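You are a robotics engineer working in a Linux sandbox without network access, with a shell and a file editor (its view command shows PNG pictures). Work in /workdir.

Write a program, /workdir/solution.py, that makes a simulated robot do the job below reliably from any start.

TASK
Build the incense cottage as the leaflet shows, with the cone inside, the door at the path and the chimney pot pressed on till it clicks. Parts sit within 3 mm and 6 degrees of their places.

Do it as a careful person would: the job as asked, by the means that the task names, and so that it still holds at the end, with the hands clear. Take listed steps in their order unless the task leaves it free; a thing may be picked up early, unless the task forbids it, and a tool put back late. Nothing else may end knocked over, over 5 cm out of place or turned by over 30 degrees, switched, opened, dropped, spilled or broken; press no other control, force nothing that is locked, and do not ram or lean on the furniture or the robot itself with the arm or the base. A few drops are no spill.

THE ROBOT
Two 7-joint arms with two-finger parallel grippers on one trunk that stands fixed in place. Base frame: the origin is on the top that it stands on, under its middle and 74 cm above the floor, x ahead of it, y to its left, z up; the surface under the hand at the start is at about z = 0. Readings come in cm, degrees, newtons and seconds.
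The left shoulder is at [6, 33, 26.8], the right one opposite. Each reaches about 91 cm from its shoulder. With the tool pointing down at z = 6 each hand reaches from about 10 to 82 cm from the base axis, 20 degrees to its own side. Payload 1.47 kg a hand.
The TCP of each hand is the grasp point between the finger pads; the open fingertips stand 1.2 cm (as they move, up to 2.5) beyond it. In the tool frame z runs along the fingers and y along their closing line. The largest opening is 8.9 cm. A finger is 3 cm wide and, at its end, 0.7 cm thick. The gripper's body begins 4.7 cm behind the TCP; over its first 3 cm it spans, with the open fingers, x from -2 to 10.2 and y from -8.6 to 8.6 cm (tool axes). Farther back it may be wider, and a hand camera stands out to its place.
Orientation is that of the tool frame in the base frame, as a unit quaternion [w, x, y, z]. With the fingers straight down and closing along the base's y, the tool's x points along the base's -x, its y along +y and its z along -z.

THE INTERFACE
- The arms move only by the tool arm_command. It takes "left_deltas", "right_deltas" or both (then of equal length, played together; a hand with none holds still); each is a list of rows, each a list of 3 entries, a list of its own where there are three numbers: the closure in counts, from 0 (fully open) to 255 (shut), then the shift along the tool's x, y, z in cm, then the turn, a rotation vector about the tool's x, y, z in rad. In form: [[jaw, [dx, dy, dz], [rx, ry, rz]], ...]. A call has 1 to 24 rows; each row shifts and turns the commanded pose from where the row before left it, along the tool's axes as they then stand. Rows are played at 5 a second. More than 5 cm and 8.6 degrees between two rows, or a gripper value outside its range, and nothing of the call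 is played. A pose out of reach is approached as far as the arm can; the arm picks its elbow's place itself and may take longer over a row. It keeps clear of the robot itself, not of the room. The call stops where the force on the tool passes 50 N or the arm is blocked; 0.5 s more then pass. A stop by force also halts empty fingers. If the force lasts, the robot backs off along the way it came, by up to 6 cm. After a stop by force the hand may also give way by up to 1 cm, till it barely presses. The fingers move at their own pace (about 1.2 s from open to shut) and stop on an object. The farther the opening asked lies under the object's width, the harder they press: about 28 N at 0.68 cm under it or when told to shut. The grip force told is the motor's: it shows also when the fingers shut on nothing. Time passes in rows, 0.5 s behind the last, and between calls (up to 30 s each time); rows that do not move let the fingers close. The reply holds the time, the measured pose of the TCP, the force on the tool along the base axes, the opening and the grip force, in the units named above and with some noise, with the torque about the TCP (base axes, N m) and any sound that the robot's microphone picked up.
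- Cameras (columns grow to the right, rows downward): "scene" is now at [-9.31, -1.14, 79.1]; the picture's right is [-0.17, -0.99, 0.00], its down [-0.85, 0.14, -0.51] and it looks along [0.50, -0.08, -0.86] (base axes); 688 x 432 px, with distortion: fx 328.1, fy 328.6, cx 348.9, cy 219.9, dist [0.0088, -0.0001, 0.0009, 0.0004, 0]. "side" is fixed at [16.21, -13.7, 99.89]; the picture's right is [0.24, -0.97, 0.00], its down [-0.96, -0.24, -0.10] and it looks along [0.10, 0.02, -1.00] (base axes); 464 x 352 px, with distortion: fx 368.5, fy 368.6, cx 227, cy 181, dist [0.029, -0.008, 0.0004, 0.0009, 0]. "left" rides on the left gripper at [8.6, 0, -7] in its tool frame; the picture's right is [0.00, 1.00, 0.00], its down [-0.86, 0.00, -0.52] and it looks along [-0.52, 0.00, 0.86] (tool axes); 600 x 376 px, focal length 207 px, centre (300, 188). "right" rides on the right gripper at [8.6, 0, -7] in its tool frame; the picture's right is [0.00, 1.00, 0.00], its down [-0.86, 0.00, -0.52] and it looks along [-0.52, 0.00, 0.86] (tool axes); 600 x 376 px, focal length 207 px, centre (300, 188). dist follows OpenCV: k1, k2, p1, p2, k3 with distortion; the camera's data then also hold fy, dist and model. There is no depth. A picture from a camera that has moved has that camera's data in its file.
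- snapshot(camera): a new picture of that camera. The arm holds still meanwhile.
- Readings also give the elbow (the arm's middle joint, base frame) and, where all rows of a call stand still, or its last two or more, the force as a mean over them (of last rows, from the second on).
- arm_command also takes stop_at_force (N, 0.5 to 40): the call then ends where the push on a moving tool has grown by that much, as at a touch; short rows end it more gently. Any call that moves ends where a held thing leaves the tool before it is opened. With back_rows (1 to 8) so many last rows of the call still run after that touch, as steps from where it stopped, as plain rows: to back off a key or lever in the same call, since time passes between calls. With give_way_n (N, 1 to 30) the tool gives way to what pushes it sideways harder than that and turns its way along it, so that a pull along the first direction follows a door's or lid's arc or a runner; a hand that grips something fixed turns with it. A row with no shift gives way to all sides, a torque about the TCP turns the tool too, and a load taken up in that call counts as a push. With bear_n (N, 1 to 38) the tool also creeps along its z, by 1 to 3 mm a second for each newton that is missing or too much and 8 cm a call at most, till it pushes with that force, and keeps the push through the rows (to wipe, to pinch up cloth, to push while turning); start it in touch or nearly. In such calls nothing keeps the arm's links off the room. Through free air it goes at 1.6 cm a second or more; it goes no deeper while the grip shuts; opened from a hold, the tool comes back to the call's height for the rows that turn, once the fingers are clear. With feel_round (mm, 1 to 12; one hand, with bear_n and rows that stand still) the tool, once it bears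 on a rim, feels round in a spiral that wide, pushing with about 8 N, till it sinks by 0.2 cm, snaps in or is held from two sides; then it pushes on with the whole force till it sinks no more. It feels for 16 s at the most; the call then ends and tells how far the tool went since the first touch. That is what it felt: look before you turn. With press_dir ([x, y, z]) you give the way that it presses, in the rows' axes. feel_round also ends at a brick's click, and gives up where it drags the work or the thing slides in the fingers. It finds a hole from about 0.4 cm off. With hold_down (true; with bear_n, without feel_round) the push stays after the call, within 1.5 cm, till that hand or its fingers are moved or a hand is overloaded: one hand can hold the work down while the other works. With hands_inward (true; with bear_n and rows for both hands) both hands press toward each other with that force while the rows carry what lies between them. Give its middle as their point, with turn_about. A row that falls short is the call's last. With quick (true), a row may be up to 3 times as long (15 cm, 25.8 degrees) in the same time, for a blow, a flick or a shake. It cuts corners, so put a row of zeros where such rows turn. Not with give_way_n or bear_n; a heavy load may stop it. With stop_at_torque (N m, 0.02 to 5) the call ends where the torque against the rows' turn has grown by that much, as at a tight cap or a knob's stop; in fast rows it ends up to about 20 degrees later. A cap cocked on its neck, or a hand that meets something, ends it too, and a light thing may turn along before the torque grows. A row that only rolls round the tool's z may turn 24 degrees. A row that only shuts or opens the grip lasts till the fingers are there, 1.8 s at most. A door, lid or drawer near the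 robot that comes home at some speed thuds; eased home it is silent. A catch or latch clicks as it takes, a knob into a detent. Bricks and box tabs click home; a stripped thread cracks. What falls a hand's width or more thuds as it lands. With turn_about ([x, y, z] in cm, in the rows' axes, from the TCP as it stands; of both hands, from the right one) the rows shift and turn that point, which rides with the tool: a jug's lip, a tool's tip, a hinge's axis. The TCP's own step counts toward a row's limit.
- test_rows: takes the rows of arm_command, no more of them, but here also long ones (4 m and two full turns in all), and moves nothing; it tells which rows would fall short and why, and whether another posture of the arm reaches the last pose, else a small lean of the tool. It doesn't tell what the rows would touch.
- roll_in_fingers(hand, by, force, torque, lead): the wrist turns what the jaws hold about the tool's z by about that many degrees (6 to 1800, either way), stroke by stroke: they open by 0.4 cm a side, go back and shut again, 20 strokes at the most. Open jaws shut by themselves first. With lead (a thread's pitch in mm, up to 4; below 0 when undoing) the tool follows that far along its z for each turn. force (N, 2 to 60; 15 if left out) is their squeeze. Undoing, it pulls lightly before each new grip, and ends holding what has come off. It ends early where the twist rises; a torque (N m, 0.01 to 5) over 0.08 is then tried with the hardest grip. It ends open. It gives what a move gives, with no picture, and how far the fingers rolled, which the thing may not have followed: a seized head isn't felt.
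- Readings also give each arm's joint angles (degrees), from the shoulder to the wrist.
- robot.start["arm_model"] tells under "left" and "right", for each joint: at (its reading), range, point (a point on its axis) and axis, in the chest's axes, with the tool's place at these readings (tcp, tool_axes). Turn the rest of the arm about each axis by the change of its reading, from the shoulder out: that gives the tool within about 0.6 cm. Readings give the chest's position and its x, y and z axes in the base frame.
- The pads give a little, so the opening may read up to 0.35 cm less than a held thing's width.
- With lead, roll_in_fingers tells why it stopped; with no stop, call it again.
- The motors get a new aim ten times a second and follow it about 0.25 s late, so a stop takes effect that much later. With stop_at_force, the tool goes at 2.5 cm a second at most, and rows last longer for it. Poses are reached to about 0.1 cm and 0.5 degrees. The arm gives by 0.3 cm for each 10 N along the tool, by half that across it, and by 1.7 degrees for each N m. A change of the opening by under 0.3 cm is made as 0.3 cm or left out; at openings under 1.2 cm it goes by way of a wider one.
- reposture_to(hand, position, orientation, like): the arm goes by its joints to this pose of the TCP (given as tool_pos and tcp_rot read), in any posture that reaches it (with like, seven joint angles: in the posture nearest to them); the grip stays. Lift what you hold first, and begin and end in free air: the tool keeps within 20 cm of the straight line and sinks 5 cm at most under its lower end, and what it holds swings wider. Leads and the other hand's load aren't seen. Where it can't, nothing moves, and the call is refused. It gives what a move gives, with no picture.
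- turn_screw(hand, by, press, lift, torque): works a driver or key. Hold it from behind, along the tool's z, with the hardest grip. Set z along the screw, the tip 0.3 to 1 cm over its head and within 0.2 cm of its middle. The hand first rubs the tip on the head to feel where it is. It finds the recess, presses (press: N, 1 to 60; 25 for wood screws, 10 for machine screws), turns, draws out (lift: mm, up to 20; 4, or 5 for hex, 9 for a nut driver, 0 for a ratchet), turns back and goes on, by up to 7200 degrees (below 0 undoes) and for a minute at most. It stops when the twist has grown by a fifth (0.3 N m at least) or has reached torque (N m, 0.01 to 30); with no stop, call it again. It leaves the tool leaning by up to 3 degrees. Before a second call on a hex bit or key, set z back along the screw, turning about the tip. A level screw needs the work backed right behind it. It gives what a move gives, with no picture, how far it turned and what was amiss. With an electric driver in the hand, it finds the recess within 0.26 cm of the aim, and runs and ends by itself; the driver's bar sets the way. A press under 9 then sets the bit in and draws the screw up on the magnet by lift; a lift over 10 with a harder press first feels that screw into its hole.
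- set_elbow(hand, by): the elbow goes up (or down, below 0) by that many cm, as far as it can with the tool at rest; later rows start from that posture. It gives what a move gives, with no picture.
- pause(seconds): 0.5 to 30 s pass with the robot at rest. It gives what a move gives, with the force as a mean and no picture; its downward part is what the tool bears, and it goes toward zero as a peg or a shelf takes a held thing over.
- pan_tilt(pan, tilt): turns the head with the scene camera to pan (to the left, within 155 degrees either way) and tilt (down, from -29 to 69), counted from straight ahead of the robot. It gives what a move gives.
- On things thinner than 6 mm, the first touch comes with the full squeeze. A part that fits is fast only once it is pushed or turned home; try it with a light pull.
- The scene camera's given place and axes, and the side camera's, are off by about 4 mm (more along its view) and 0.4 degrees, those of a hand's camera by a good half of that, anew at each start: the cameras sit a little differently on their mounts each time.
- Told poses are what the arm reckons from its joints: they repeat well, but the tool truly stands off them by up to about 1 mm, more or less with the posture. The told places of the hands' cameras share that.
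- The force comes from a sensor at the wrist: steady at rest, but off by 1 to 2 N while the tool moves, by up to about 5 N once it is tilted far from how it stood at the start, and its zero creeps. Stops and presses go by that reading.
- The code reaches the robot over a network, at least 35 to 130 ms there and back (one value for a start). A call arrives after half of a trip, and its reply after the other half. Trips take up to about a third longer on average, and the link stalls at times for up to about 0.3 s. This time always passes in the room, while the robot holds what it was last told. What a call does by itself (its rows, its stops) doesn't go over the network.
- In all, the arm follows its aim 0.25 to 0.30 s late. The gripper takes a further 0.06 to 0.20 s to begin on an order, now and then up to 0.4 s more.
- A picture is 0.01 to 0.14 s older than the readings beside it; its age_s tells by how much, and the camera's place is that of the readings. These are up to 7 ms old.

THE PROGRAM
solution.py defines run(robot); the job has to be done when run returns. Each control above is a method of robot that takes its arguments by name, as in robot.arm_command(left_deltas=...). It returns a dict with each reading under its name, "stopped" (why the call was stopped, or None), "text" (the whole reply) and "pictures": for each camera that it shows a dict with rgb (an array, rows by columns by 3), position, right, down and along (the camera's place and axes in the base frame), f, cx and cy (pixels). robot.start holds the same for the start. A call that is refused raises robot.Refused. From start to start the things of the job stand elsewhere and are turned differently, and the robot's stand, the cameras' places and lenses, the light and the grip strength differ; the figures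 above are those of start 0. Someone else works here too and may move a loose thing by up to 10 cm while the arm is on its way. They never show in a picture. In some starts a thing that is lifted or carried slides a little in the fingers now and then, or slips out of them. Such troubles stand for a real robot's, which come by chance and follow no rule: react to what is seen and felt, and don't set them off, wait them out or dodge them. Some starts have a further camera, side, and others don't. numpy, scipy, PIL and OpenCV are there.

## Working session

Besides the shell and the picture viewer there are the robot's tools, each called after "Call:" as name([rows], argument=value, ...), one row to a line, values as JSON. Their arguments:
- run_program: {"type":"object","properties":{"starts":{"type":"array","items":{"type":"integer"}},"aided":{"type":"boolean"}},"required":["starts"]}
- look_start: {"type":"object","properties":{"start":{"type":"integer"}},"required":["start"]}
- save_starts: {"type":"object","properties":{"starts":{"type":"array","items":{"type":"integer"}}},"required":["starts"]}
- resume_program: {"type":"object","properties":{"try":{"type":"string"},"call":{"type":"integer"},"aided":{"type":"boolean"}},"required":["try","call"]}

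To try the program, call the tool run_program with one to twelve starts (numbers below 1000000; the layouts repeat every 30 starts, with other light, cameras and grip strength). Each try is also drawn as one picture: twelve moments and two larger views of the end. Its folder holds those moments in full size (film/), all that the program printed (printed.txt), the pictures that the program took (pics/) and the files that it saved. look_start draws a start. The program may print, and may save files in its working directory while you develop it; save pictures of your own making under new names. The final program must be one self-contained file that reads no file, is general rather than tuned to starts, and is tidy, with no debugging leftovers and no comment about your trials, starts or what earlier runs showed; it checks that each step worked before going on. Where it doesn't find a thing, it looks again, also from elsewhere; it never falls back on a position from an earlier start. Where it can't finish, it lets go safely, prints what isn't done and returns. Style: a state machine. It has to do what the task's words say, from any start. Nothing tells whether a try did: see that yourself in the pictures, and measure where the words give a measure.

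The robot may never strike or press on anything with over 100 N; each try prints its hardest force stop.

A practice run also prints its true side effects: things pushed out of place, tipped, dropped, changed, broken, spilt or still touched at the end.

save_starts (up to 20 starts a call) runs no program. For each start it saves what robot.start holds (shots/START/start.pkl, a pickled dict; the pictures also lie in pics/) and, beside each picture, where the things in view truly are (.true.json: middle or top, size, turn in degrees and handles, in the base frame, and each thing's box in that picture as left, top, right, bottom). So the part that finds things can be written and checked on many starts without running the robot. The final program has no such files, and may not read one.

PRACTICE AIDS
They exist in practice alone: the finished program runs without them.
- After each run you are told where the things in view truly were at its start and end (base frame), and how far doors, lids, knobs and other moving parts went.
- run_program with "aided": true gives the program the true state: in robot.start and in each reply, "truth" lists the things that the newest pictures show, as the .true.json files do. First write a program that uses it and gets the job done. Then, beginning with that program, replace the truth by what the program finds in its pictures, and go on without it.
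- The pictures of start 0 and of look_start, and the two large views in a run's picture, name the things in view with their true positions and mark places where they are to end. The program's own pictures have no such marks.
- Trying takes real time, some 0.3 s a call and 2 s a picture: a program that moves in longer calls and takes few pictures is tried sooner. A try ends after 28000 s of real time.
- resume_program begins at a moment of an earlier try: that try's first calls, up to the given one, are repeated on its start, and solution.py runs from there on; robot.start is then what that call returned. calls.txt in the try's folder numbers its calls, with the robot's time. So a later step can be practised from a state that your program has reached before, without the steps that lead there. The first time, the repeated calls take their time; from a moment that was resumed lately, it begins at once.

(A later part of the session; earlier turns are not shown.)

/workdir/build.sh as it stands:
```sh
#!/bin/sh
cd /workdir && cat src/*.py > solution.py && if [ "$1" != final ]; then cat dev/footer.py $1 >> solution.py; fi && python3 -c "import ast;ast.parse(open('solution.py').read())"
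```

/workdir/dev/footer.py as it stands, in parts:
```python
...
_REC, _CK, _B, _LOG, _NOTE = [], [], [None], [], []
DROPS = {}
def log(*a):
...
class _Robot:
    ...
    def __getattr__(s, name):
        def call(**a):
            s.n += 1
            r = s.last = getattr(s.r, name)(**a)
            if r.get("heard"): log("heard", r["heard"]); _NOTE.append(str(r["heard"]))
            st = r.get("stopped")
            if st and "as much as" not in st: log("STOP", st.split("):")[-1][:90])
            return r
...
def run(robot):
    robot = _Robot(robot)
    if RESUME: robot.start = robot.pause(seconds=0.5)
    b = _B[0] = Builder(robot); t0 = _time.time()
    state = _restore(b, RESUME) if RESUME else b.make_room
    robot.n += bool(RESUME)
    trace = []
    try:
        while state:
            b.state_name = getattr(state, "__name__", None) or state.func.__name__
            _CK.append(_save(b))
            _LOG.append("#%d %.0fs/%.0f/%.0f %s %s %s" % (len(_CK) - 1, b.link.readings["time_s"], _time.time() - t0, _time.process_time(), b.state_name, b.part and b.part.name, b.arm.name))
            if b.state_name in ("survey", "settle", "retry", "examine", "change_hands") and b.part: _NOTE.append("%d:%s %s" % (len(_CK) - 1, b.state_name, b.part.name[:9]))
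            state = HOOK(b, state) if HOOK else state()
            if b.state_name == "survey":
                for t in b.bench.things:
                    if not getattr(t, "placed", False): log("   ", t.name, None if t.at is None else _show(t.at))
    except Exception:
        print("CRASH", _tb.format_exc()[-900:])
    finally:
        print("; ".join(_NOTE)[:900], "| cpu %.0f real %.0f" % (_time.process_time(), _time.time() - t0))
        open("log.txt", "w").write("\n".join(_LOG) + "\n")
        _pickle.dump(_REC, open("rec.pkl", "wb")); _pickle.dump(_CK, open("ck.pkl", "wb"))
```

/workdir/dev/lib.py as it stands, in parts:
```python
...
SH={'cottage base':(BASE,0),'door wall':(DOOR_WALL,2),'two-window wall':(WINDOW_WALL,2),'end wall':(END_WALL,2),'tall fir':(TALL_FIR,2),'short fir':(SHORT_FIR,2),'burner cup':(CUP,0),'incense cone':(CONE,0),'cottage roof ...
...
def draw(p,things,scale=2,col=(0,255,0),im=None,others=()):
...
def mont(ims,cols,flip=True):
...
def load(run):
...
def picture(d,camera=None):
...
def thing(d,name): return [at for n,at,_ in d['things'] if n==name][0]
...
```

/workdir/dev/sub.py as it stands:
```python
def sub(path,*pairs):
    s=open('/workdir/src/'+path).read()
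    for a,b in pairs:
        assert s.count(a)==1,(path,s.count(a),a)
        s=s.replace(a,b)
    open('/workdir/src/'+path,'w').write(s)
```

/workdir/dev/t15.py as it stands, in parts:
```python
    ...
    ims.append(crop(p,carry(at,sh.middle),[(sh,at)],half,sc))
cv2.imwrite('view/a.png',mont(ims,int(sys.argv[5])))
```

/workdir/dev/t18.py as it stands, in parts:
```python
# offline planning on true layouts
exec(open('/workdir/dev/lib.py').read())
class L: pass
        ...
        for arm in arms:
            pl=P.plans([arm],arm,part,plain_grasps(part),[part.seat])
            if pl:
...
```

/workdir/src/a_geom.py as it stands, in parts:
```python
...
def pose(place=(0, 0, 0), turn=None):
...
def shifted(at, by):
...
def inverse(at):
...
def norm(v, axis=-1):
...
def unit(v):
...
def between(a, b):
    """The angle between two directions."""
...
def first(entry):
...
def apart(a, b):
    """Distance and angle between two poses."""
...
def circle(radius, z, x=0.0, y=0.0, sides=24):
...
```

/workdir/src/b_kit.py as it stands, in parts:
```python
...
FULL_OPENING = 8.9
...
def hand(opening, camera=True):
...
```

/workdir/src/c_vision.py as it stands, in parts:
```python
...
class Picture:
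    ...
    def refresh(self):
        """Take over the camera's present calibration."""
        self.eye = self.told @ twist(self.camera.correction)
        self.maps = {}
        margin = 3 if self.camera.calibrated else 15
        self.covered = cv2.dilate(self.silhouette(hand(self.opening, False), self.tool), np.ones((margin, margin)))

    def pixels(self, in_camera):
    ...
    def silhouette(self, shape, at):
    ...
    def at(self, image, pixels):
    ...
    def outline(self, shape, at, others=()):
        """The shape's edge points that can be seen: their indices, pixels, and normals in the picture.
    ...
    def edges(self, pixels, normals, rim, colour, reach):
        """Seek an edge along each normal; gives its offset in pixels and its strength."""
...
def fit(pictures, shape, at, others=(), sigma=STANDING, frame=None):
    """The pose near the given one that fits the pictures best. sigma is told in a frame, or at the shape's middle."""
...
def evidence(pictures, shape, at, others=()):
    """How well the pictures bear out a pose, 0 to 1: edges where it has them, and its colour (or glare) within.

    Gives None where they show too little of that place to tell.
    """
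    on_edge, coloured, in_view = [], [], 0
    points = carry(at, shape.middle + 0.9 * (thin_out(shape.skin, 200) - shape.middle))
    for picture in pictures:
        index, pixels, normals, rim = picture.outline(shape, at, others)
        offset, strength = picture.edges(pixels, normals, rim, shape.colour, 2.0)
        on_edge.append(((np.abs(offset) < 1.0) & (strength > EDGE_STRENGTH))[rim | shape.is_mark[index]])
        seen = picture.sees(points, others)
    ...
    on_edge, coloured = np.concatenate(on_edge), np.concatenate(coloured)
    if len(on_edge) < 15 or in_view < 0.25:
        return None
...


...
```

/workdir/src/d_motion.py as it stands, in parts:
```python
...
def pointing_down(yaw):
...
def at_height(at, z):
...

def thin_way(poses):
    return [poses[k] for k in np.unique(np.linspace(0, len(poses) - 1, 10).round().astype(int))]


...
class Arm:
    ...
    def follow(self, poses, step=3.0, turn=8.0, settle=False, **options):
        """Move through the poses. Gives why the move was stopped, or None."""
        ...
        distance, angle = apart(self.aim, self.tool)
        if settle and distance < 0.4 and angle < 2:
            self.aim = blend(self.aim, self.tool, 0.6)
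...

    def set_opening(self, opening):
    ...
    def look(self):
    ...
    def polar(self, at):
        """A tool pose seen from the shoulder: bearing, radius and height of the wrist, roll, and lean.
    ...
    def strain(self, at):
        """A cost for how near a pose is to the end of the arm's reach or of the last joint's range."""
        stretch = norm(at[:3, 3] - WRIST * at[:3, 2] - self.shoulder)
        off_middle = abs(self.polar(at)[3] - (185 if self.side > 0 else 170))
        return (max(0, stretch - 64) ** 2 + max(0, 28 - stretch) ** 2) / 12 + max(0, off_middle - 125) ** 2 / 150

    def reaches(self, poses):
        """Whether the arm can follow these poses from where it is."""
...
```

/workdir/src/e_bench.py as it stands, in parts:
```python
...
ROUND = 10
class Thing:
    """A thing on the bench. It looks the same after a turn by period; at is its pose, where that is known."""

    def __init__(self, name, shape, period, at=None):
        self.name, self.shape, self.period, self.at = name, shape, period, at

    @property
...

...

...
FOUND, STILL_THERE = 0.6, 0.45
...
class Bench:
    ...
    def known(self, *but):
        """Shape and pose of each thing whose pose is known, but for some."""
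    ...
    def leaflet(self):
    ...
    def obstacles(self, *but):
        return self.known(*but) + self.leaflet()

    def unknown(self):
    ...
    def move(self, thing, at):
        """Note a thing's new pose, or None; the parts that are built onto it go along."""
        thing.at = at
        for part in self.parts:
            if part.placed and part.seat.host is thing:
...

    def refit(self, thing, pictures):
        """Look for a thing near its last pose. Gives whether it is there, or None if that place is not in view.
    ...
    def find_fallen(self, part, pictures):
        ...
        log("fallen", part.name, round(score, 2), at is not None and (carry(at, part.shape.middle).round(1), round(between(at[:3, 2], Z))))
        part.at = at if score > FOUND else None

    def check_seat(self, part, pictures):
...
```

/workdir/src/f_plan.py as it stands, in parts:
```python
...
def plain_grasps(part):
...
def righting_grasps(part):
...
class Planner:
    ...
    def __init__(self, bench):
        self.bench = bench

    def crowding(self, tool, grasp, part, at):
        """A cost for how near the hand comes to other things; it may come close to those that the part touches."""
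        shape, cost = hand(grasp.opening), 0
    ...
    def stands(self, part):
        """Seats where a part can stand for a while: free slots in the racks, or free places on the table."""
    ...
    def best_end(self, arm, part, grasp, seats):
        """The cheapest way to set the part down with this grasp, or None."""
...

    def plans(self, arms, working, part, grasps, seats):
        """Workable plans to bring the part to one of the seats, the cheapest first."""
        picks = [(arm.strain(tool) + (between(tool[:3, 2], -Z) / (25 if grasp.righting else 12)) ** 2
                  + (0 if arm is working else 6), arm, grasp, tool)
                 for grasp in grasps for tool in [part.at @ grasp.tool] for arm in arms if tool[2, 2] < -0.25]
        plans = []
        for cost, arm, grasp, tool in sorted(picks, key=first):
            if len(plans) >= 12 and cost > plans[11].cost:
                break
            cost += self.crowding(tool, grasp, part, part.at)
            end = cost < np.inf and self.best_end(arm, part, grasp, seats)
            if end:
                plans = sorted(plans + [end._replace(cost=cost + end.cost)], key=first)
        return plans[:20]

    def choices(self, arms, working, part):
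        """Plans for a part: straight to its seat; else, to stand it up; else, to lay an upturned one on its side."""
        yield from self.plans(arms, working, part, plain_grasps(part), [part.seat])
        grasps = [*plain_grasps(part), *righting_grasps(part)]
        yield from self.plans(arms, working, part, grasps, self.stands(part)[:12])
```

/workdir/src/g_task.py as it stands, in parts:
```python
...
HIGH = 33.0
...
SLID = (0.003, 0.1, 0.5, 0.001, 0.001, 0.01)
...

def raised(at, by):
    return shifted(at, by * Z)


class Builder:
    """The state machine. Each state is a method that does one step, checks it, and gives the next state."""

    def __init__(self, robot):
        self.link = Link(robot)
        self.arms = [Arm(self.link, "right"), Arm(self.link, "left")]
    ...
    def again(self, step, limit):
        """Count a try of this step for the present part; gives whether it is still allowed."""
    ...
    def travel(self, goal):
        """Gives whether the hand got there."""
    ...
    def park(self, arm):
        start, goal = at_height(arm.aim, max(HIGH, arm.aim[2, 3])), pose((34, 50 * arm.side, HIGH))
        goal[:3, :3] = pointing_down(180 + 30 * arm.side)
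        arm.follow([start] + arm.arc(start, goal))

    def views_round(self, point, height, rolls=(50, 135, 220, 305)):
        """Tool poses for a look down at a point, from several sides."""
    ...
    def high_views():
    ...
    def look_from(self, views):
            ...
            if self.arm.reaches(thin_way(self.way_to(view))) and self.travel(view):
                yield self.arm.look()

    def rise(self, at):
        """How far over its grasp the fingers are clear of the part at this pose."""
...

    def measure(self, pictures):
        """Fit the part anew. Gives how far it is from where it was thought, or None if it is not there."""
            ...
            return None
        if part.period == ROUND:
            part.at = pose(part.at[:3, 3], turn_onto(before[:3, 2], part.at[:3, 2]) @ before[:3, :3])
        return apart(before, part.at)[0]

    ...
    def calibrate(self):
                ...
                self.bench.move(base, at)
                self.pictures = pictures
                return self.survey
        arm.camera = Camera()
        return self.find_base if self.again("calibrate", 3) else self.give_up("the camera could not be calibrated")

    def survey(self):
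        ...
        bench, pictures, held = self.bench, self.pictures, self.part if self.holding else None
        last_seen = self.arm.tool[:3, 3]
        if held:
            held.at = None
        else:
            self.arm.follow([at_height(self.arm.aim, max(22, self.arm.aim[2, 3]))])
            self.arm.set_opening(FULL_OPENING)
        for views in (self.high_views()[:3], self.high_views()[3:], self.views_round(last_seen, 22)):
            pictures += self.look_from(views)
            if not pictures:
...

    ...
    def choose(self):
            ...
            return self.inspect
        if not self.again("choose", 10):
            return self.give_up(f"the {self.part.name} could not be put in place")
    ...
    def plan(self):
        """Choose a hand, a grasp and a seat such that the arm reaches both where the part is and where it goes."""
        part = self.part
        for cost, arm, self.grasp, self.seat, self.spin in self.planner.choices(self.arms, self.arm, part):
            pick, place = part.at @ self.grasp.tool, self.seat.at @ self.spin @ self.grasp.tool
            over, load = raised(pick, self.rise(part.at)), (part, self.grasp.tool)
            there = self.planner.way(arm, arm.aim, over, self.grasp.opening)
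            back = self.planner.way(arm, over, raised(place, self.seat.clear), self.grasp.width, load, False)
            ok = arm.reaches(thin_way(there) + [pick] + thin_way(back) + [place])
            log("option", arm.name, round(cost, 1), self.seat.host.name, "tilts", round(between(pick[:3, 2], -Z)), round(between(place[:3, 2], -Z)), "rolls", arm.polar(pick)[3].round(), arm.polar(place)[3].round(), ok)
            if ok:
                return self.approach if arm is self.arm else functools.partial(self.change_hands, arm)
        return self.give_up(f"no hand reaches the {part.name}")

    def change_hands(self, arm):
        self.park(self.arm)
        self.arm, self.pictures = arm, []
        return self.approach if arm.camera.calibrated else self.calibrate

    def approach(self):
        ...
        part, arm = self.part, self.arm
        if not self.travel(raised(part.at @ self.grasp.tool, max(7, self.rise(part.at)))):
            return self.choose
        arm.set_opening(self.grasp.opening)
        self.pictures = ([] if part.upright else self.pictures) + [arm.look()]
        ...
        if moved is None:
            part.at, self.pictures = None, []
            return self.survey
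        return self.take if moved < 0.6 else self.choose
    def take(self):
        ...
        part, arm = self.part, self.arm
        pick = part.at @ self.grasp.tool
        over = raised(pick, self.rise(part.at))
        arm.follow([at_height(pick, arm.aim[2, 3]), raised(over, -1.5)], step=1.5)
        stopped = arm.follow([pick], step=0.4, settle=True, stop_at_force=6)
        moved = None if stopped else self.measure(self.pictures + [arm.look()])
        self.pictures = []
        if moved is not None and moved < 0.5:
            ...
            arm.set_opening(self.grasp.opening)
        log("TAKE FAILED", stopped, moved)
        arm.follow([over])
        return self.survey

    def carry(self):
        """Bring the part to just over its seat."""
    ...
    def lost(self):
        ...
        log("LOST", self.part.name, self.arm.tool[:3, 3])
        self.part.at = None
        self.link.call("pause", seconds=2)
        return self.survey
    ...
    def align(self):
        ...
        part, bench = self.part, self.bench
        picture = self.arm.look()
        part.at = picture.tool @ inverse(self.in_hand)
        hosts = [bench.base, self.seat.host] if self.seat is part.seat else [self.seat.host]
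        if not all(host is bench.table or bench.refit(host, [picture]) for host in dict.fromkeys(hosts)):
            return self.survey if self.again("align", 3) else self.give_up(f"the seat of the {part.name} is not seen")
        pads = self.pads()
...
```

```bash
cd /workdir && python3 - <<'E'
exec(open('dev/sub.py').read())
sub('c_vision.py',
('''        margin = 3 if self.camera.calibrated else 15
        self.covered = cv2.dilate(self.silhouette(hand(self.opening, False), self.tool), np.ones((margin, margin)))
''','''        self.covered = np.zeros(self.rgb.shape[:2], np.uint8)
        self.cover(hand(self.opening, False), self.tool, 3 if self.camera.calibrated else 15)

    def cover(self, shape, at, margin):
        """Leave out the pixels of a thing that rides with the camera."""
        self.covered |= cv2.dilate(self.silhouette(shape, at), np.ones((margin, margin)))
'''),
('if len(on_edge) < 15 or in_view < 0.25:','if len(on_edge) < (15 if in_view > 0.25 else 60) or not len(coloured):'))
sub('d_motion.py',
('''        if settle and distance < 0.4''','''        if distance > 0.8 + 0.06 * norm(self.force) or angle > 6:
            log("SHORT", round(distance, 2), round(angle, 1))
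            self.aim = self.tool
            return "fell short"
        if settle and distance < 0.4'''),
('''        off_middle = abs(self.polar(at)[3] - (185 if self.side > 0 else 170))
        return (max(0, stretch - 64) ** 2 + max(0, 28 - stretch) ** 2) / 12 + max(0, off_middle - 125) ** 2 / 150
''','''        radius = norm((at[:3, 3] - self.shoulder)[:2])
        off_middle = abs(self.polar(at)[3] - (185 if self.side > 0 else 170))
        return ((max(0, stretch - 64) ** 2 + max(0, 28 - stretch) ** 2) / 12 + max(0, 15 - radius) ** 2 / 3
                + max(0, off_middle - 125) ** 2 / 150)
'''),
('"""A cost for how near a pose is to the end of the arm\'s reach or of the last joint\'s range."""','"""A cost for how near a pose is to the ends of the arm\'s reach or of the last joint\'s range."""'),
('np.linspace(0, len(poses) - 1, 10)','np.linspace(0, len(poses) - 1, 8)'),
('''def thin_way(poses):''','''def raised(at, by):
    return shifted(at, by * Z)


def descent(goal, height):
    return [raised(goal, z) for z in np.linspace(height, 0, 5)[1:]]


def thin_way(poses):'''))
sub('e_bench.py',
('''after a turn by period; at is its pose, where that is known."""

    def __init__(self, name, shape, period, at=None):
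        self.name, self.shape, self.period, self.at = name, shape, period, at
''','''after a turn by period.

    at is its pose, where that is known; else last is where it was when it went missing.
    """

    def __init__(self, name, shape, period, at=None):
        self.name, self.shape, self.period, self.at, self.last = name, shape, period, at, None
'''),
('''        return self.known(*but) + self.leaflet()
''','''        missing = [thing for thing in self.things if thing.at is None and thing.last is not None and thing not in but]
        return self.known(*but) + [(thing.shape, thing.last) for thing in missing] + self.leaflet()
'''),
('''        thing.at = at
        for part''','''        thing.at, thing.last = at, thing.last if thing.at is None else thing.at
        for part'''),
('''        part.at = at if score > FOUND else None
''','''        self.move(part, at if score > FOUND else None)
'''))
sub('f_plan.py',
('''    if part.period == ROUND:
        level = [''','''    if part.period == ROUND and abs(part.at[2, 2]) > 0.95:
        level = range(0, 180, 20)
    elif part.period == ROUND:
        level = ['''),
('''        self.bench = bench

''','''        self.bench = bench
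        self.failed = []

'''),
('''    def plans(self, arms, working, part, grasps, seats):
        """Workable plans to bring the part to one of the seats, the cheapest first."""
        picks = [(arm.strain(tool) + (between(tool[:3, 2], -Z) / (25 if grasp.righting else 12)) ** 2
                  + (0 if arm is working else 6), arm, grasp, tool)
                 for grasp in grasps for tool in [part.at @ grasp.tool] for arm in arms if tool[2, 2] < -0.25]
        plans = []
        for cost, arm, grasp, tool in sorted(picks, key=first):
            if len(plans) >= 12 and cost > plans[11].cost:
                break
            cost += self.crowding(tool, grasp, part, part.at)
            end = cost < np.inf and self.best_end(arm, part, grasp, seats)
            if end:
                plans = sorted(plans + [end._replace(cost=cost + end.cost)], key=first)
        return plans[:20]

    def choices(self, arms, working, part):
        """Plans for a part: straight to its seat; else, to stand it up; else, to lay an upturned one on its side."""
        yield from self.plans(arms, working, part, plain_grasps(part), [part.seat])
        grasps = [*plain_grasps(part), *righting_grasps(part)]
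        yield from self.plans(arms, working, part, grasps, self.stands(part)[:12])
''','''    def pick_cost(self, arm, grasp, tool):
        """A cost for the arm's strain, the tool's lean, and likeness to grasps that have failed."""
        misses = [apart(tool, other) for other_arm, other in self.failed if other_arm is arm]
        return (arm.strain(tool) + (between(tool[:3, 2], -Z) / (25 if grasp.righting else 12)) ** 2
                + 10 * sum(distance < 2 and angle < 25 for distance, angle in misses))

    def plans(self, arm, part, grasps, seats, limit=np.inf):
        """The cheapest plans with which this arm brings the part to one of the seats."""
        picks = [(self.pick_cost(arm, grasp, tool), grasp, tool)
                 for grasp in grasps for tool in [part.at @ grasp.tool] if tool[2, 2] < -0.25]
        plans = []
        for cost, grasp, tool in sorted(picks, key=first):
            if cost > (plans[9].cost if len(plans) >= 10 else limit):
                break
            cost += self.crowding(tool, grasp, part, part.at)
            end = cost < np.inf and self.best_end(arm, part, grasp, seats)
            if end:
                plans = sorted(plans + [end._replace(cost=cost + end.cost)], key=first)
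        return plans[:10]

    def choices(self, arms, working, part):
        """Plans for a part: straight to its seat, or else to a place where it stands and can be gripped anew."""
        def best_first(grasps, seats):
            plans = [plan for arm in arms for plan in self.plans(arm, part, grasps, seats, 35)]
            return sorted(plans, key=lambda plan: plan.cost + (0 if plan.arm is working else 4))

        yield from best_first([*plain_grasps(part)], [part.seat])
        yield from best_first([*plain_grasps(part), *righting_grasps(part)], self.stands(part)[:12])
'''))
sub('g_task.py',
('''def raised(at, by):
    return shifted(at, by * Z)


''',''),
('''        start, goal = at_height(arm.aim, max(HIGH, arm.aim[2, 3])), pose((34, 50 * arm.side, HIGH))
        goal[:3, :3] = pointing_down(180 + 30 * arm.side)
''','''        start = at_height(arm.aim, max(HIGH, arm.aim[2, 3]))
        goal = pose((24, 64 * arm.side, HIGH), pointing_down(180 + 60 * arm.side))
'''),
('''                yield self.arm.look()
''','''                picture = self.arm.look()
                if self.holding:
                    picture.cover(self.part.shape, picture.tool @ inverse(self.in_hand), 15)
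                yield picture
'''),
('''        last_seen = self.arm.tool[:3, 3]
        if held:
            held.at = None
        else:
            self.arm.follow([at_height(self.arm.aim, max(22, self.arm.aim[2, 3]))])
            self.arm.set_opening(FULL_OPENING)
        for views in (self.high_views()[:3], self.high_views()[3:], self.views_round(last_seen, 22)):
''','''        rounds = [self.high_views()[:3], self.high_views()[3:]]
        if held:
            held.at = held.last = None
        else:
            rounds.append(self.views_round(self.arm.tool[:3, 3], 24))
            self.arm.follow([at_height(self.arm.aim, max(24, self.arm.aim[2, 3]))])
            self.arm.set_opening(FULL_OPENING)
        for views in rounds:
'''),
('''        for cost, arm, self.grasp, self.seat, self.spin in self.planner.choices(self.arms, self.arm, part):
            pick, place''','''        for cost, arm, self.grasp, self.seat, self.spin in self.planner.choices(self.arms, self.arm, part):
            if arm is not self.arm:
                if self.again("change", 4):
                    log("other arm", round(cost, 1))
                    return self.change_hands
                continue
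            pick, place'''),
('''            over, load = raised(pick, self.rise(part.at)), (part''','''            over, load = raised(pick, self.hover()), (part'''),
('''arm.reaches(thin_way(there) + [pick] + thin_way(back) + [place])''','''arm.reaches(thin_way(there) + descent(pick, self.hover()) + thin_way(back) + [place])'''),
('''                return self.approach if arm is self.arm else functools.partial(self.change_hands, arm)
''','''                return self.approach
            self.planner.failed.append((arm, pick))
'''),
('''    def change_hands(self, arm):
        self.park(self.arm)
        self.arm, self.pictures = arm, []
        return self.approach if arm.camera.calibrated else self.calibrate
''','''    def change_hands(self):
        """Put the working hand aside and go on with the other."""
        self.park(self.arm)
        self.arm, self.pictures = self.arms[1 - self.arms.index(self.arm)], []
        return self.choose if self.arm.camera.calibrated else self.calibrate
'''),
('''        if not self.travel(raised(part.at @ self.grasp.tool, max(7, self.rise(part.at)))):
            return self.choose
''','''        pick = part.at @ self.grasp.tool
        if not (self.travel(raised(pick, self.hover())) and arm.reaches(descent(pick, self.hover()))):
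            log("NO DESCENT")
            self.planner.failed.append((arm, pick))
            return self.choose
'''),
('''            part.at, self.pictures = None, []
''','''            self.bench.move(part, None)
            self.pictures = []
'''),
('''        log("TAKE FAILED", stopped, moved)
''','''        log("TAKE FAILED", stopped, moved)
        self.planner.failed.append((arm, pick))
'''),
('''    def measure(self, pictures):''','''    def hover(self):
        return max(7, self.rise(self.part.at))

    def measure(self, pictures):'''),
('''        self.part.at = None
        self.link.call("pause"''','''        self.part.at = self.part.last = None
        self.link.call("pause"'''),
('''        if not all(host is bench.table or bench.refit(host, [picture]) for host in dict.fromkeys(hosts)):''',
'''        if any(host is not bench.table and bench.refit(host, [picture]) is False for host in dict.fromkeys(hosts)):'''),
('''        if not self.again("choose", 10):''','''        if not self.again("choose", 16):'''),
('''                self.pictures = pictures
                return self.survey
''','''                self.pictures = pictures
                return self.choose if self.part else self.survey
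'''))
s=open('dev/footer.py').read()
s=s.replace('''            if r.get("heard")''','''            for h in ("left", "right"):
                if h + "_elbow" in r and r[h + "_elbow"][2] < _EL.get(h, 99): _EL[h] = r[h + "_elbow"][2]
            if r.get("heard")''').replace('DROPS = {}','_EL = {}').replace('''"| cpu %.0f''','''_EL, "| cpu %.0f''')
s=s.replace('''"settle", "retry", "examine", "change_hands") and b.part''','''"settle", "retry", "examine", "change_hands", "lost") and b.part''')
open('dev/footer.py','w').write(s)
E
sed -i 's/P.plans(\[arm\],arm,part,plain_grasps(part),\[part.seat\])/P.plans(arm,part,[*plain_grasps(part)],[part.seat])/' dev/t18.py; ./build.sh; python3 dev/t18.py "[16,20,19]" 2
```

```text
16 burner cup [ 12. -26.] r 9  | right 23.5 tilt 30 stretch 22 | left 9.7 tilt 30 stretch 50
16 incense cone [ 10. -18.] r 16  | right 5.7 tilt 15 stretch 22 | left 0.4 tilt 0 stretch 51
20 burner cup [  8. -43.] r 10  | right 18.1 tilt 30 stretch 23 | left 24.5 tilt 15 stretch 78
20 incense cone [ 19. -28.] r 14  | right 7.7 tilt 15 stretch 20 | left 0.4 tilt 0 stretch 63
19 burner cup [ 13. -25.] r 10  | right 16.1 tilt 30 stretch 23 | left 3.8 tilt 15 stretch 55
19 incense cone [ 15. -13.] r 22  | right 2.5 tilt 15 stretch 28 | left 0.4 tilt 0 stretch 47
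```

Call:
run_program(starts=[16,20,9,4], aided=true)

```text
start 16: the program ran to its end; ended at 551 s after 341 calls; force stops 0; side effects: none; picture: runs/020_start16/film.png
truly, at the start (base frame, cm): cottage base middle [28.3, -18.3, 1.2], turned -93.0 degrees; door wall middle [15.4, 1.6, 4.9], turned -99.0 degrees; two-window wall middle [20.5, 0.8, 4.9], turned -99.0 degrees; end wall middle [31.0, -37.5, 4.9], turned -87.0 degrees; end wall middle [36.2, -37.2, 4.9], turned -87.0 degrees; tall fir middle [25.6, -0.1, 6.0], turned -99.0 degrees; short fir middle [25.8, -37.7, 4.5], turned -87.0 degrees; burner cup middle [11.9, -26.1, 1.1], turned -162.0 degrees; incense cone middle [10.0, -18.0, 1.7], turned -136.0 degrees; cottage roof middle [44.0, -13.7, 3.6], turned -106.0 degrees; chimney pot middle [42.4, -30.8, 1.3], turned 23.0 degrees; cottage leaflet middle [59.9, -17.0, 13.3], turned -90.0 degrees; panel rack middle [31.0, -37.5, 1.0], turned -87.0 degrees; mould divider middle [26.2, -58.5, 4.7], turned -90.0 degrees; mould divider middle [30.8, -58.5, 4.7], turned -90.0 degrees; mould divider middle [21.6, -58.5, 4.7], turned -90.0 degrees
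truly, at the end (base frame, cm): cottage base middle [28.3, -18.4, 1.2], turned -93.0 degrees; door wall middle [26.3, -15.6, 6.6], turned 87.0 degrees; two-window wall middle [33.4, -15.4, 5.3], turned -93.0 degrees; end wall middle [30.1, -9.9, 5.3], turned 177.0 degrees; end wall middle [29.6, -20.5, 5.3], turned -3.0 degrees; tall fir middle [25.6, -0.1, 6.0], turned -99.0 degrees; short fir middle [25.8, -37.7, 4.5], turned -87.0 degrees; burner cup middle [29.9, -15.3, 2.6], turned 117.0 degrees; incense cone middle [29.9, -15.2, 4.7], turned -78.0 degrees; cottage roof middle [44.0, -13.7, 3.6], turned -106.0 degrees; chimney pot middle [42.4, -30.8, 1.3], turned 23.0 degrees; wall rack middle [20.5, 0.8, 1.0], turned -99.0 degrees; vanity slab middle [31.0, 44.0, 1.0], turned -90.0 degrees; panel rack middle [31.0, -37.5, 1.0], turned -87.0 degrees; cottage leaflet middle [59.9, -17.0, 13.3], turned -90.0 degrees
Not done: the door wall does not go in. Not in place: door wall, roof, chimney pot, short fir, tall fir.
6:change_hands burner cu; 10:change_hands burner cu; 14:SHORT 5.09 0.1; 14:SHORT 7.11 0.1; 14:TAKE FAILED fell short None; 14:SHORT 3.59 0.1; 15:survey burner cu; 15:SHORT 12.73 0.1; 19:SHORT 4.97 0.2; 19:SHORT 6.97 0.2; 19:TAKE FAILED fell short None; 19:SHORT 3.47 0.2; 20:survey burner cu; 24:SHORT 4.3 0.1; 24:SHORT 6.33 0.1; 24:TAKE FAILED fell short None; 24:SHORT 2.79 0.1; 25:survey burner cu; 25:STOP  the arm was blocked (arm near the robo; 25:TRAVEL FAILED stopped in row 1 (right hand):; 25:STOP  the arm was blocked (arm near the robo; 25:TRAVEL FAILED stopped in row 1 (right hand):; 28:change_hands burner cu; 31:change_hands burner cu; 52:change_hands incense c; 55:change_hands incense c; 81:settle outer end; 100:retry door wall; 103:settle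 door wall; 104:retry door wall; 107:retry door wall; 110:retry door wall; 113:retry door wall; 116:retry door wall; 119:retry door wall; 122: {'left': 46.91, 'right': 48.01} | cpu 48 real 519

start 20: the program ran to its end; ended at 674 s after 399 calls; force stops 0; side effects: none; picture: runs/020_start20/film.png
truly, at the start (base frame, cm): cottage base middle [31.7, -26.0, 1.2], turned -90.0 degrees; door wall middle [30.3, -3.2, 4.9], turned -97.0 degrees; two-window wall middle [35.5, -3.8, 4.9], turned -97.0 degrees; end wall middle [34.1, -48.2, 4.9], turned -85.0 degrees; end wall middle [39.3, -47.7, 4.9], turned -85.0 degrees; tall fir middle [40.6, -4.5, 6.0], turned -97.0 degrees; short fir middle [29.0, -48.7, 4.5], turned -85.0 degrees; burner cup middle [8.3, -42.7, 1.1], turned -81.0 degrees; incense cone middle [19.3, -28.5, 1.7], turned -128.0 degrees; cottage roof middle [45.5, -23.0, 3.6], turned -90.0 degrees; chimney pot middle [43.4, -34.6, 1.3], turned 12.0 degrees; mould divider middle [21.6, -68.5, 4.7], turned -90.0 degrees; mould divider middle [26.2, -68.5, 4.7], turned -90.0 degrees; mould divider middle [30.8, -68.5, 4.7], turned -90.0 degrees; divider rack middle [28.5, -68.5, 1.0], turned -90.0 degrees; mould divider middle [35.4, -68.5, 4.7], turned -90.0 degrees
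truly, at the end (base frame, cm): cottage base middle [31.7, -26.0, 1.2], turned -90.0 degrees; door wall middle [29.6, -22.8, 5.3], turned 89.0 degrees; two-window wall middle [36.7, -22.8, 5.3], turned -91.0 degrees; end wall middle [33.1, -27.6, 5.3], turned 0.0 degrees; end wall middle [33.1, -18.1, 5.3], turned -1.0 degrees; tall fir middle [35.7, -32.8, 6.4], turned 90.0 degrees; short fir middle [29.1, -33.5, 4.9], turned -90.0 degrees; burner cup middle [33.2, -22.8, 2.6], turned -75.0 degrees; incense cone middle [33.1, -22.8, 4.7], turned 34.0 degrees; cottage roof middle [33.2, -22.9, 12.0], turned 90.0 degrees; chimney pot middle [33.2, -22.9, 15.9], turned -69.0 degrees; cottage leaflet middle [60.1, -27.7, 13.3], turned -89.0 degrees; panel rack middle [34.1, -48.2, 1.0], turned -85.0 degrees; wall rack middle [35.5, -3.8, 1.0], turned -97.0 degrees; vanity slab middle [31.0, 34.0, 1.0], turned -90.0 degrees
15:change_hands incense c; 16:SHORT 16.78 0.4; 16:TRAVEL FAILED fell short 16.78003502434365 0; 19:SHORT 6.63 11.7; 19:TRAVEL FAILED fell short 6.626604773966895 1; 19:NO DESCENT; 36:settle two-windo; 37:retry two-windo; 40:settle two-windo; 41:retry two-windo; 44:settle two-windo; 46:UNSEATED two-window wall 0.68 0.88 0.66 7.5; 48:examine two-windo; 59:change_hands outer end; 67:settle outer end; 69:UNSEATED outer end wall 0.68 0.97 0.55 9.1; 71:examine outer end; 87:settle inner end; snap; 125:settle short fir {'left': 41.1, 'right': 47.11} | cpu 61 real 608

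start 9: the program ran to its end; ended at 601 s after 275 calls; force stops 0; side effects: none; picture: runs/020_start9/film.png
truly, at the start (base frame, cm): cottage base middle [34.2, -10.8, 1.2], turned -92.0 degrees; door wall middle [26.6, 12.5, 4.9], turned -93.0 degrees; two-window wall middle [31.8, 12.2, 4.9], turned -93.0 degrees; end wall middle [27.6, -32.3, 4.9], turned -82.0 degrees; end wall middle [32.8, -31.5, 4.9], turned -82.0 degrees; tall fir middle [37.0, 11.8, 6.0], turned -93.0 degrees; short fir middle [22.5, -33.0, 4.5], turned -82.0 degrees; burner cup middle [20.2, -16.2, 1.1], turned 56.0 degrees; incense cone middle [15.4, -25.7, 1.7], turned -166.0 degrees; cottage roof middle [49.3, -11.2, 3.6], turned -103.0 degrees; chimney pot middle [49.1, -21.6, 1.3], turned -33.0 degrees; mould divider middle [31.2, -53.5, 4.7], turned -90.0 degrees; mould divider middle [35.8, -53.5, 4.7], turned -90.0 degrees; mould divider middle [26.6, -53.5, 4.7], turned -90.0 degrees; mould divider middle [40.4, -53.5, 4.7], turned -90.0 degrees; divider rack middle [33.5, -53.5, 1.0], turned -90.0 degrees
truly, at the end (base frame, cm): cottage base middle [34.2, -10.8, 1.2], turned -92.0 degrees; door wall middle [26.6, 12.5, 4.9], turned -93.0 degrees; two-window wall middle [39.3, -7.8, 5.3], turned 89.0 degrees; end wall middle [27.6, -32.3, 4.9], turned -82.0 degrees; end wall middle [32.8, -31.5, 4.9], turned -82.0 degrees; tall fir middle [37.0, 11.8, 6.0], turned -93.0 degrees; short fir middle [22.5, -33.0, 4.5], turned -82.0 degrees; burner cup middle [35.7, -7.6, 2.6], turned -22.0 degrees; incense cone middle [35.8, -7.5, 4.7], turned 176.0 degrees; cottage roof middle [49.3, -11.2, 3.6], turned -103.0 degrees; chimney pot middle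 [49.1, -21.6, 1.3], turned -33.0 degrees; toothbrush tumbler middle [47.0, 32.5, 3.9], turned -90.0 degrees; mould divider middle [26.6, -53.5, 4.7], turned -90.0 degrees; mould divider middle [31.2, -53.5, 4.7], turned -90.0 degrees; bathroom set leaflet middle [64.4, 49.0, 13.3], turned -90.0 degrees; mould divider middle [35.8, -53.5, 4.7], turned -90.0 degrees
Not done: the burner cup was not found. Not in place: burner cup, incense cone, outer end wall, inner end wall, door wall, roof, chimney pot, short fir, tall fir.
15:change_hands incense c; 19:change_hands incense c; 22:change_hands incense c; 25:change_hands incense c; 42:settle two-windo; 48:survey outer end; 50:examine burner cu; 52:change_hands burner cu; 54:examine burner cu; 55:survey burner cu; 57:survey burner cu; 59:survey burner cu {'left': 47.3, 'right': 48.09} | cpu 207 real 612

start 4: the program ran to its end; ended at 561 s after 345 calls; force stops 0; side effects: none; picture: runs/020_start4/film.png
truly, at the start (base frame, cm): cottage base middle [32.7, -11.6, 1.2], turned -92.0 degrees; door wall middle [36.7, 8.1, 4.9], turned -100.0 degrees; two-window wall middle [41.9, 7.2, 4.9], turned -100.0 degrees; end wall middle [33.9, -31.9, 4.9], turned -86.0 degrees; end wall middle [39.1, -31.5, 4.9], turned -86.0 degrees; tall fir middle [47.0, 6.3, 6.0], turned -100.0 degrees; short fir middle [28.7, -32.3, 4.5], turned -86.0 degrees; burner cup middle [19.6, -23.0, 1.1], turned -82.0 degrees; incense cone middle [15.5, -4.6, 1.7], turned -162.0 degrees; cottage roof middle [47.7, -16.1, 3.6], turned -89.0 degrees; chimney pot middle [48.1, -31.1, 1.3], turned 37.0 degrees; mould divider middle [40.4, -53.5, 4.7], turned -90.0 degrees; cottage leaflet middle [64.3, -12.4,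 13.3], turned -89.0 degrees; mould divider middle [35.8, -53.5, 4.7], turned -90.0 degrees; mould divider middle [31.2, -53.5, 4.7], turned -90.0 degrees; wall rack middle [41.9, 7.2, 1.0], turned -100.0 degrees
truly, at the end (base frame, cm): cottage base middle [32.7, -11.6, 1.2], turned -92.0 degrees; door wall middle [30.7, -8.3, 5.3], turned -92.0 degrees; two-window wall middle [37.8, -8.6, 5.3], turned 88.0 degrees; end wall middle [34.4, -3.7, 5.3], turned 178.0 degrees; end wall middle [34.0, -13.2, 5.3], turned -2.0 degrees; tall fir middle [36.5, -18.6, 6.4], turned 87.0 degrees; short fir middle [29.9, -19.1, 4.9], turned -93.0 degrees; burner cup middle [34.2, -8.4, 2.6], turned -155.0 degrees; incense cone middle [34.2, -8.5, 4.7], turned 111.0 degrees; cottage roof middle [34.2, -8.3, 12.0], turned 88.0 degrees; chimney pot middle [34.2, -8.3, 15.9], turned -47.0 degrees; panel rack middle [33.9, -31.9, 1.0], turned -86.0 degrees; vanity slab middle [36.0, 49.0, 1.0], turned -90.0 degrees; cottage leaflet middle [64.3, -12.4, 13.3], turned -89.0 degrees; wall rack middle [41.8, 7.2, 1.0], turned -100.0 degrees
38:settle outer end; 40:UNSEATED outer end wall 0.64 0.96 0.47 9.0; 42:examine outer end; 50:UNSEATED outer end wall 0.67 0.95 0.61 8.6; 52:examine outer end; snap {'left': 53.1, 'right': 48.9} | cpu 59 real 541
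```

```bash
cd /workdir; sed -n '/plan two-window/,/plan outer/p' runs/020_start20/log.txt | grep -v "refit base" | cut -c1-150 | head -70; echo; sed -n '/plan outer/,/plan inner/p' runs/020_start4/log.txt | grep -v "refit base" | cut -c1-150 | head -48
```

```text
#30 206s/187/31 plan two-window wall left
    option left 8.5 base tilts 0 0 rolls 134.0 151.0 True
#31 206s/187/31 approach two-window wall left
    picture 21 ([35.5, -3.8, 4.9], -97.0, 0, 'in tool', [-0.15, -0.09, 10.48])
    refit two-window wall 0.98 [0.07 0.15 0.  ] 0.1
#32 211s/190/32 take two-window wall left
    picture 22 ([35.5, -3.8, 4.9], -97.0, 0, 'in tool', [-0.03, -0.03, 3.39])
    refit two-window wall 1.0 [ 0.    0.01 -0.01] 0.1
    gripped 0.92 [-0.2, 0.1, 0.4] [-0.063  0.022 -0.062]
#33 218s/195/32 carry two-window wall left
#34 221s/199/32 align two-window wall left
    picture 23 ([36.7, -22.1, 6.2], -90.0, 13, 'in tool', [-0.69, -0.0, 4.76])
    in hand 0.51 [ 0.   -0.02 -2.35] [ 0. -0. -0.]
    in hand 0.94 [ 0.87 -0.01 -1.42] [  0.  -14.6   0.1]
#35 221s/200/32 insert two-window wall left
    insert True short 0.64 [-0.08 -0.02  0.64] []
#36 227s/206/32 settle two-window wall left
    picture 24 ([36.7, -22.6, 5.8], -91.0, 7, 'in tool', [-1.19, 0.04, 4.9])
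    over seat 0.79 [ 0.   -0.02  0.57]
#37 231s/210/32 retry two-window wall left
#38 232s/212/32 align two-window wall left
    picture 25 ([36.7, -22.6, 7.4], -91.0, 7, 'in tool', [-1.18, 0.03, 4.94])
    in hand 0.44 [ 0.    0.   -0.72] [-0.   0.  -0.3]
    in hand 0.88 [ 0.87 -0.03 -1.96] [  0.  -15.2   0.1]
#39 232s/213/32 insert two-window wall left
    insert True short 0.3 [-0.05 -0.02  0.3 ] []
#40 238s/220/32 settle two-window wall left
    picture 26 ([36.6, -22.8, 5.8], -91.0, 7, 'in tool', [-1.2, 0.1, 4.91])
    over seat 0.81 [0.   0.03 0.53]
#41 242s/224/32 retry two-window wall left
#42 244s/226/32 align two-window wall left
    picture 27 ([36.7, -22.7, 7.8], -90.0, 7, 'in tool', [-1.25, 0.02, 4.92])
    in hand 0.42 [ 0.   -0.11 -0.68] [ 0.  -0.  -0.3]
    in hand 0.9 [ 0.9   0.01 -1.97] [ -0.  -15.8  -0.1]
#43 244s/226/32 insert two-window wall left
    insert True short 0.31 [-0.04 -0.03  0.31] []
#44 250s/233/32 settle two-window wall left
    picture 28 ([36.7, -23.1, 5.8], -90.0, 8, 'in tool', [-1.23, 0.06, 4.94])
    over seat 0.9 [-0.   -0.05  0.22]
#45 252s/236/32 release two-window wall left
#46 256s/237/32 verify two-window wall left
    picture 29 ([36.7, -23.1, 5.8], -90.0, 8, 'in tool', [-2.54, 0.04, 9.93])
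    picture 30 ([36.7, -23.1, 5.8], -90.0, 8, 'in tool', [3.16, 0.32, 10.52])
    UNSEATED two-window wall 0.68 0.88 0.66 7.5
#47 260s/240/33 choose two-window wall left
#48 260s/240/33 examine two-window wall left
    picture 31 ([36.7, -23.1, 5.8], -90.0, 8, 'in tool', [2.95, 0.02, 12.01])
    picture 32 ([36.7, -23.1, 5.8], -90.0, 8, 'in tool', [3.0, 0.04, 12.05])
    picture 33 ([36.7, -23.1, 5.8], -90.0, 8, 'in tool', [3.06, -0.01, 12.09])
    picture 34 ([36.7, -23.1, 5.8], -90.0, 8, 'in tool', [3.01, -0.06, 12.03])
    fallen two-window wall 0.85 (array([ 36.7, -23.1,   5.8]), 8)
#49 276s/259/41 plan two-window wall left
    option left 5.2 base tilts 8 0 rolls 149.0 151.0 True
#50 276s/262/41 approach two-window wall left
    picture 35 ([36.7, -23.1, 5.8], -90.0, 8, 'in tool', [-0.86, 0.04, 10.52])
    refit two-window wall 0.88 [ 0.01  0.02 -0.  ] 0.2
#51 290s/266/41 take two-window wall left
    picture 36 ([36.7, -23.1, 5.8], -90.0, 8, 'in tool', [0.02, 0.02, 3.54])
    refit two-window wall 0.89 [ 0.01 -0.   -0.01] 0.1
    gripped 0.92 [0.0, -0.6, 0.6] [-0.024 -0.032 -0.009]
#52 298s/272/41 carry two-window wall left
#53 300s/274/41 align two-window wall left
    picture 37 ([36.7, -22.8, 7.5], -90.0, 0, 'in tool', [0.03, 0.0, 3.53])
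    in hand 0.87 [0.   0.02 0.05] [-0.  0.  0.]
    in hand 0.92 [ 0.26  0.01 -0.29] [-0.1 -5.7  0. ]
#54 300s/275/42 insert two-window wall left
    insert True short 0.07 [-0.05  0.01  0.07] []
#55 306s/282/42 release two-window wall left
#56 309s/284/42 verify two-window wall left
    picture 38 ([36.7, -22.8, 5.3], -91.0, 0, 'in tool', [-0.02, -0.03, 8.69])

#32 174s/178/32 plan outer end wall right
    option right 1.2 base tilts 0 0 rolls 272.0 132.0 True
#33 174s/179/32 approach outer end wall right
    picture 23 ([33.9, -31.9, 4.9], -86.0, 0, 'in tool', [0.01, 0.15, 10.54])
    refit outer end wall 0.95 [0.01 0.01 0.  ] 0.1
#34 180s/182/32 take outer end wall right
    picture 24 ([33.9, -31.9, 4.9], -86.0, 0, 'in tool', [-0.04, 0.06, 3.5])
    refit outer end wall 0.93 [ 0.01  0.   -0.  ] 0.1
    gripped 0.93 [-0.2, 0.0, 0.4] [0.003 0.006 0.014]
#35 187s/188/32 carry outer end wall right
#36 192s/195/32 align outer end wall right
    picture 25 ([34.4, -3.8, 13.9], 178.0, 0, 'in tool', [-0.06, 0.04, 3.49])
    in hand 0.77 [-0.    0.02  0.04] [ 0.  -0.   0.4]
    in hand 0.93 [ 0.25  0.02 -0.24] [ 0.1 -5.3  0.4]
#37 192s/195/32 insert outer end wall right
    insert True short 0.4 [-0.14  0.02  0.4 ] []
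#38 203s/210/32 settle outer end wall right
    picture 26 ([34.4, -3.7, 5.9], 177.0, 9, 'in tool', [-0.42, 0.01, 3.56])
    over seat 0.81 [-0.   -0.02  0.28]
#39 206s/212/32 release outer end wall right
#40 208s/214/32 verify outer end wall right
    picture 27 ([34.4, -3.7, 5.9], 177.0, 9, 'in tool', [-0.92, 0.1, 8.71])
    picture 28 ([34.4, -3.7, 5.9], 177.0, 9, 'in tool', [3.02, 0.01, 10.46])
    UNSEATED outer end wall 0.64 0.96 0.47 9.0
#41 212s/217/33 choose outer end wall right
#42 212s/217/33 examine outer end wall right
    picture 29 ([34.4, -3.7, 5.9], 177.0, 9, 'in tool', [3.15, -0.05, 11.8])
    picture 30 ([34.4, -3.7, 5.9], 177.0, 9, 'in tool', [3.04, -0.03, 11.86])
    picture 31 ([34.4, -3.7, 5.9], 177.0, 9, 'in tool', [3.12, -0.01, 11.86])
    picture 32 ([34.4, -3.7, 5.9], 177.0, 9, 'in tool', [2.98, 0.06, 11.86])
    fallen outer end wall 0.91 (array([34.5, -3.7,  5.8]), 9)
#43 229s/235/41 plan outer end wall right
    option right 1.8 base tilts 6 15 rolls 134.0 138.0 True
#44 229s/238/41 approach outer end wall right
    picture 33 ([34.4, -3.7, 5.9], 177.0, 9, 'in tool', [1.71, 0.02, 10.57])
    refit outer end wall 0.92 [ 0.   -0.    0.01] 0.1
#45 241s/241/41 take outer end wall right
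    picture 34 ([34.4, -3.7, 5.9], 177.0, 9, 'in tool', [0.97, 0.03, 3.53])
    refit outer end wall 0.89 [-0.01 -0.01  0.02] 0.1
    gripped 0.93 [-0.3, 0.3, 0.6] [-0.027  0.032 -0.066]
#46 249s/247/41 carry outer end wall right
#47 251s/250/41 align outer end wall right
    picture 35 ([34.4, -3.8, 14.0], 178.0, 1, 'in tool', [0.99, 0.02, 3.55])
    in hand 0.72 [-0.   -0.06  0.04] [ 0.  -0.   0.1]
    in hand 0.9 [ 0.33 -0.04 -0.35] [ 0.1 -6.6  0.2]
#48 251s/251/41 insert outer end wall right
    insert True short 0.27 [-0.04 -0.03  0.27] []
#49 262s/265/41 release outer end wall right
```

```bash
cd /workdir && cat > dev/t19.py <<'E'
exec(open('/workdir/dev/lib.py').read())
ims=[]
for run,k in eval(sys.argv[1]):
    d=load(run)[k]; p=picture(d); NM={"outer end wall": "end wall", "inner end wall": "end wall", "roof": "cottage roof"}; key=NM.get(d['part'],d['part']); sh=SH[key][0]
    at=d['tool']@inverse(d['in_hand'])
    across=unit(d['tool'][:3,1]*(1,1,0)); pads=pose(carry(d['tool'],1.7*Z),np.column_stack([np.cross(across,Z),across,Z]))
    at=fit([p],sh,at,(),SLID,pads)
    sc=5; im=draw(p,[],sc)
    i,px,n,rim=p.outline(sh,at); o,s=p.edges(px,n,rim,sh.colour,2.0)
    for q,nn,oo,ss in zip(px,n,o,s):
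        cv2.circle(im,tuple(np.int32(np.round(((q+.5)*sc-.5)*8))),10,(0,200,0) if abs(oo)<1 and ss>5 else (0,0,255),-1,cv2.LINE_AA,3)
    ims.append(im[40*sc:290*sc,265*sc:335*sc])
cv2.imwrite('view/a.png',mont(ims,len(ims)))
E
python3 dev/t19.py "[('020_start4',25),('020_start4',35),('020_start20',37),('020_start20',23)]"
```

```text
(no output)
```

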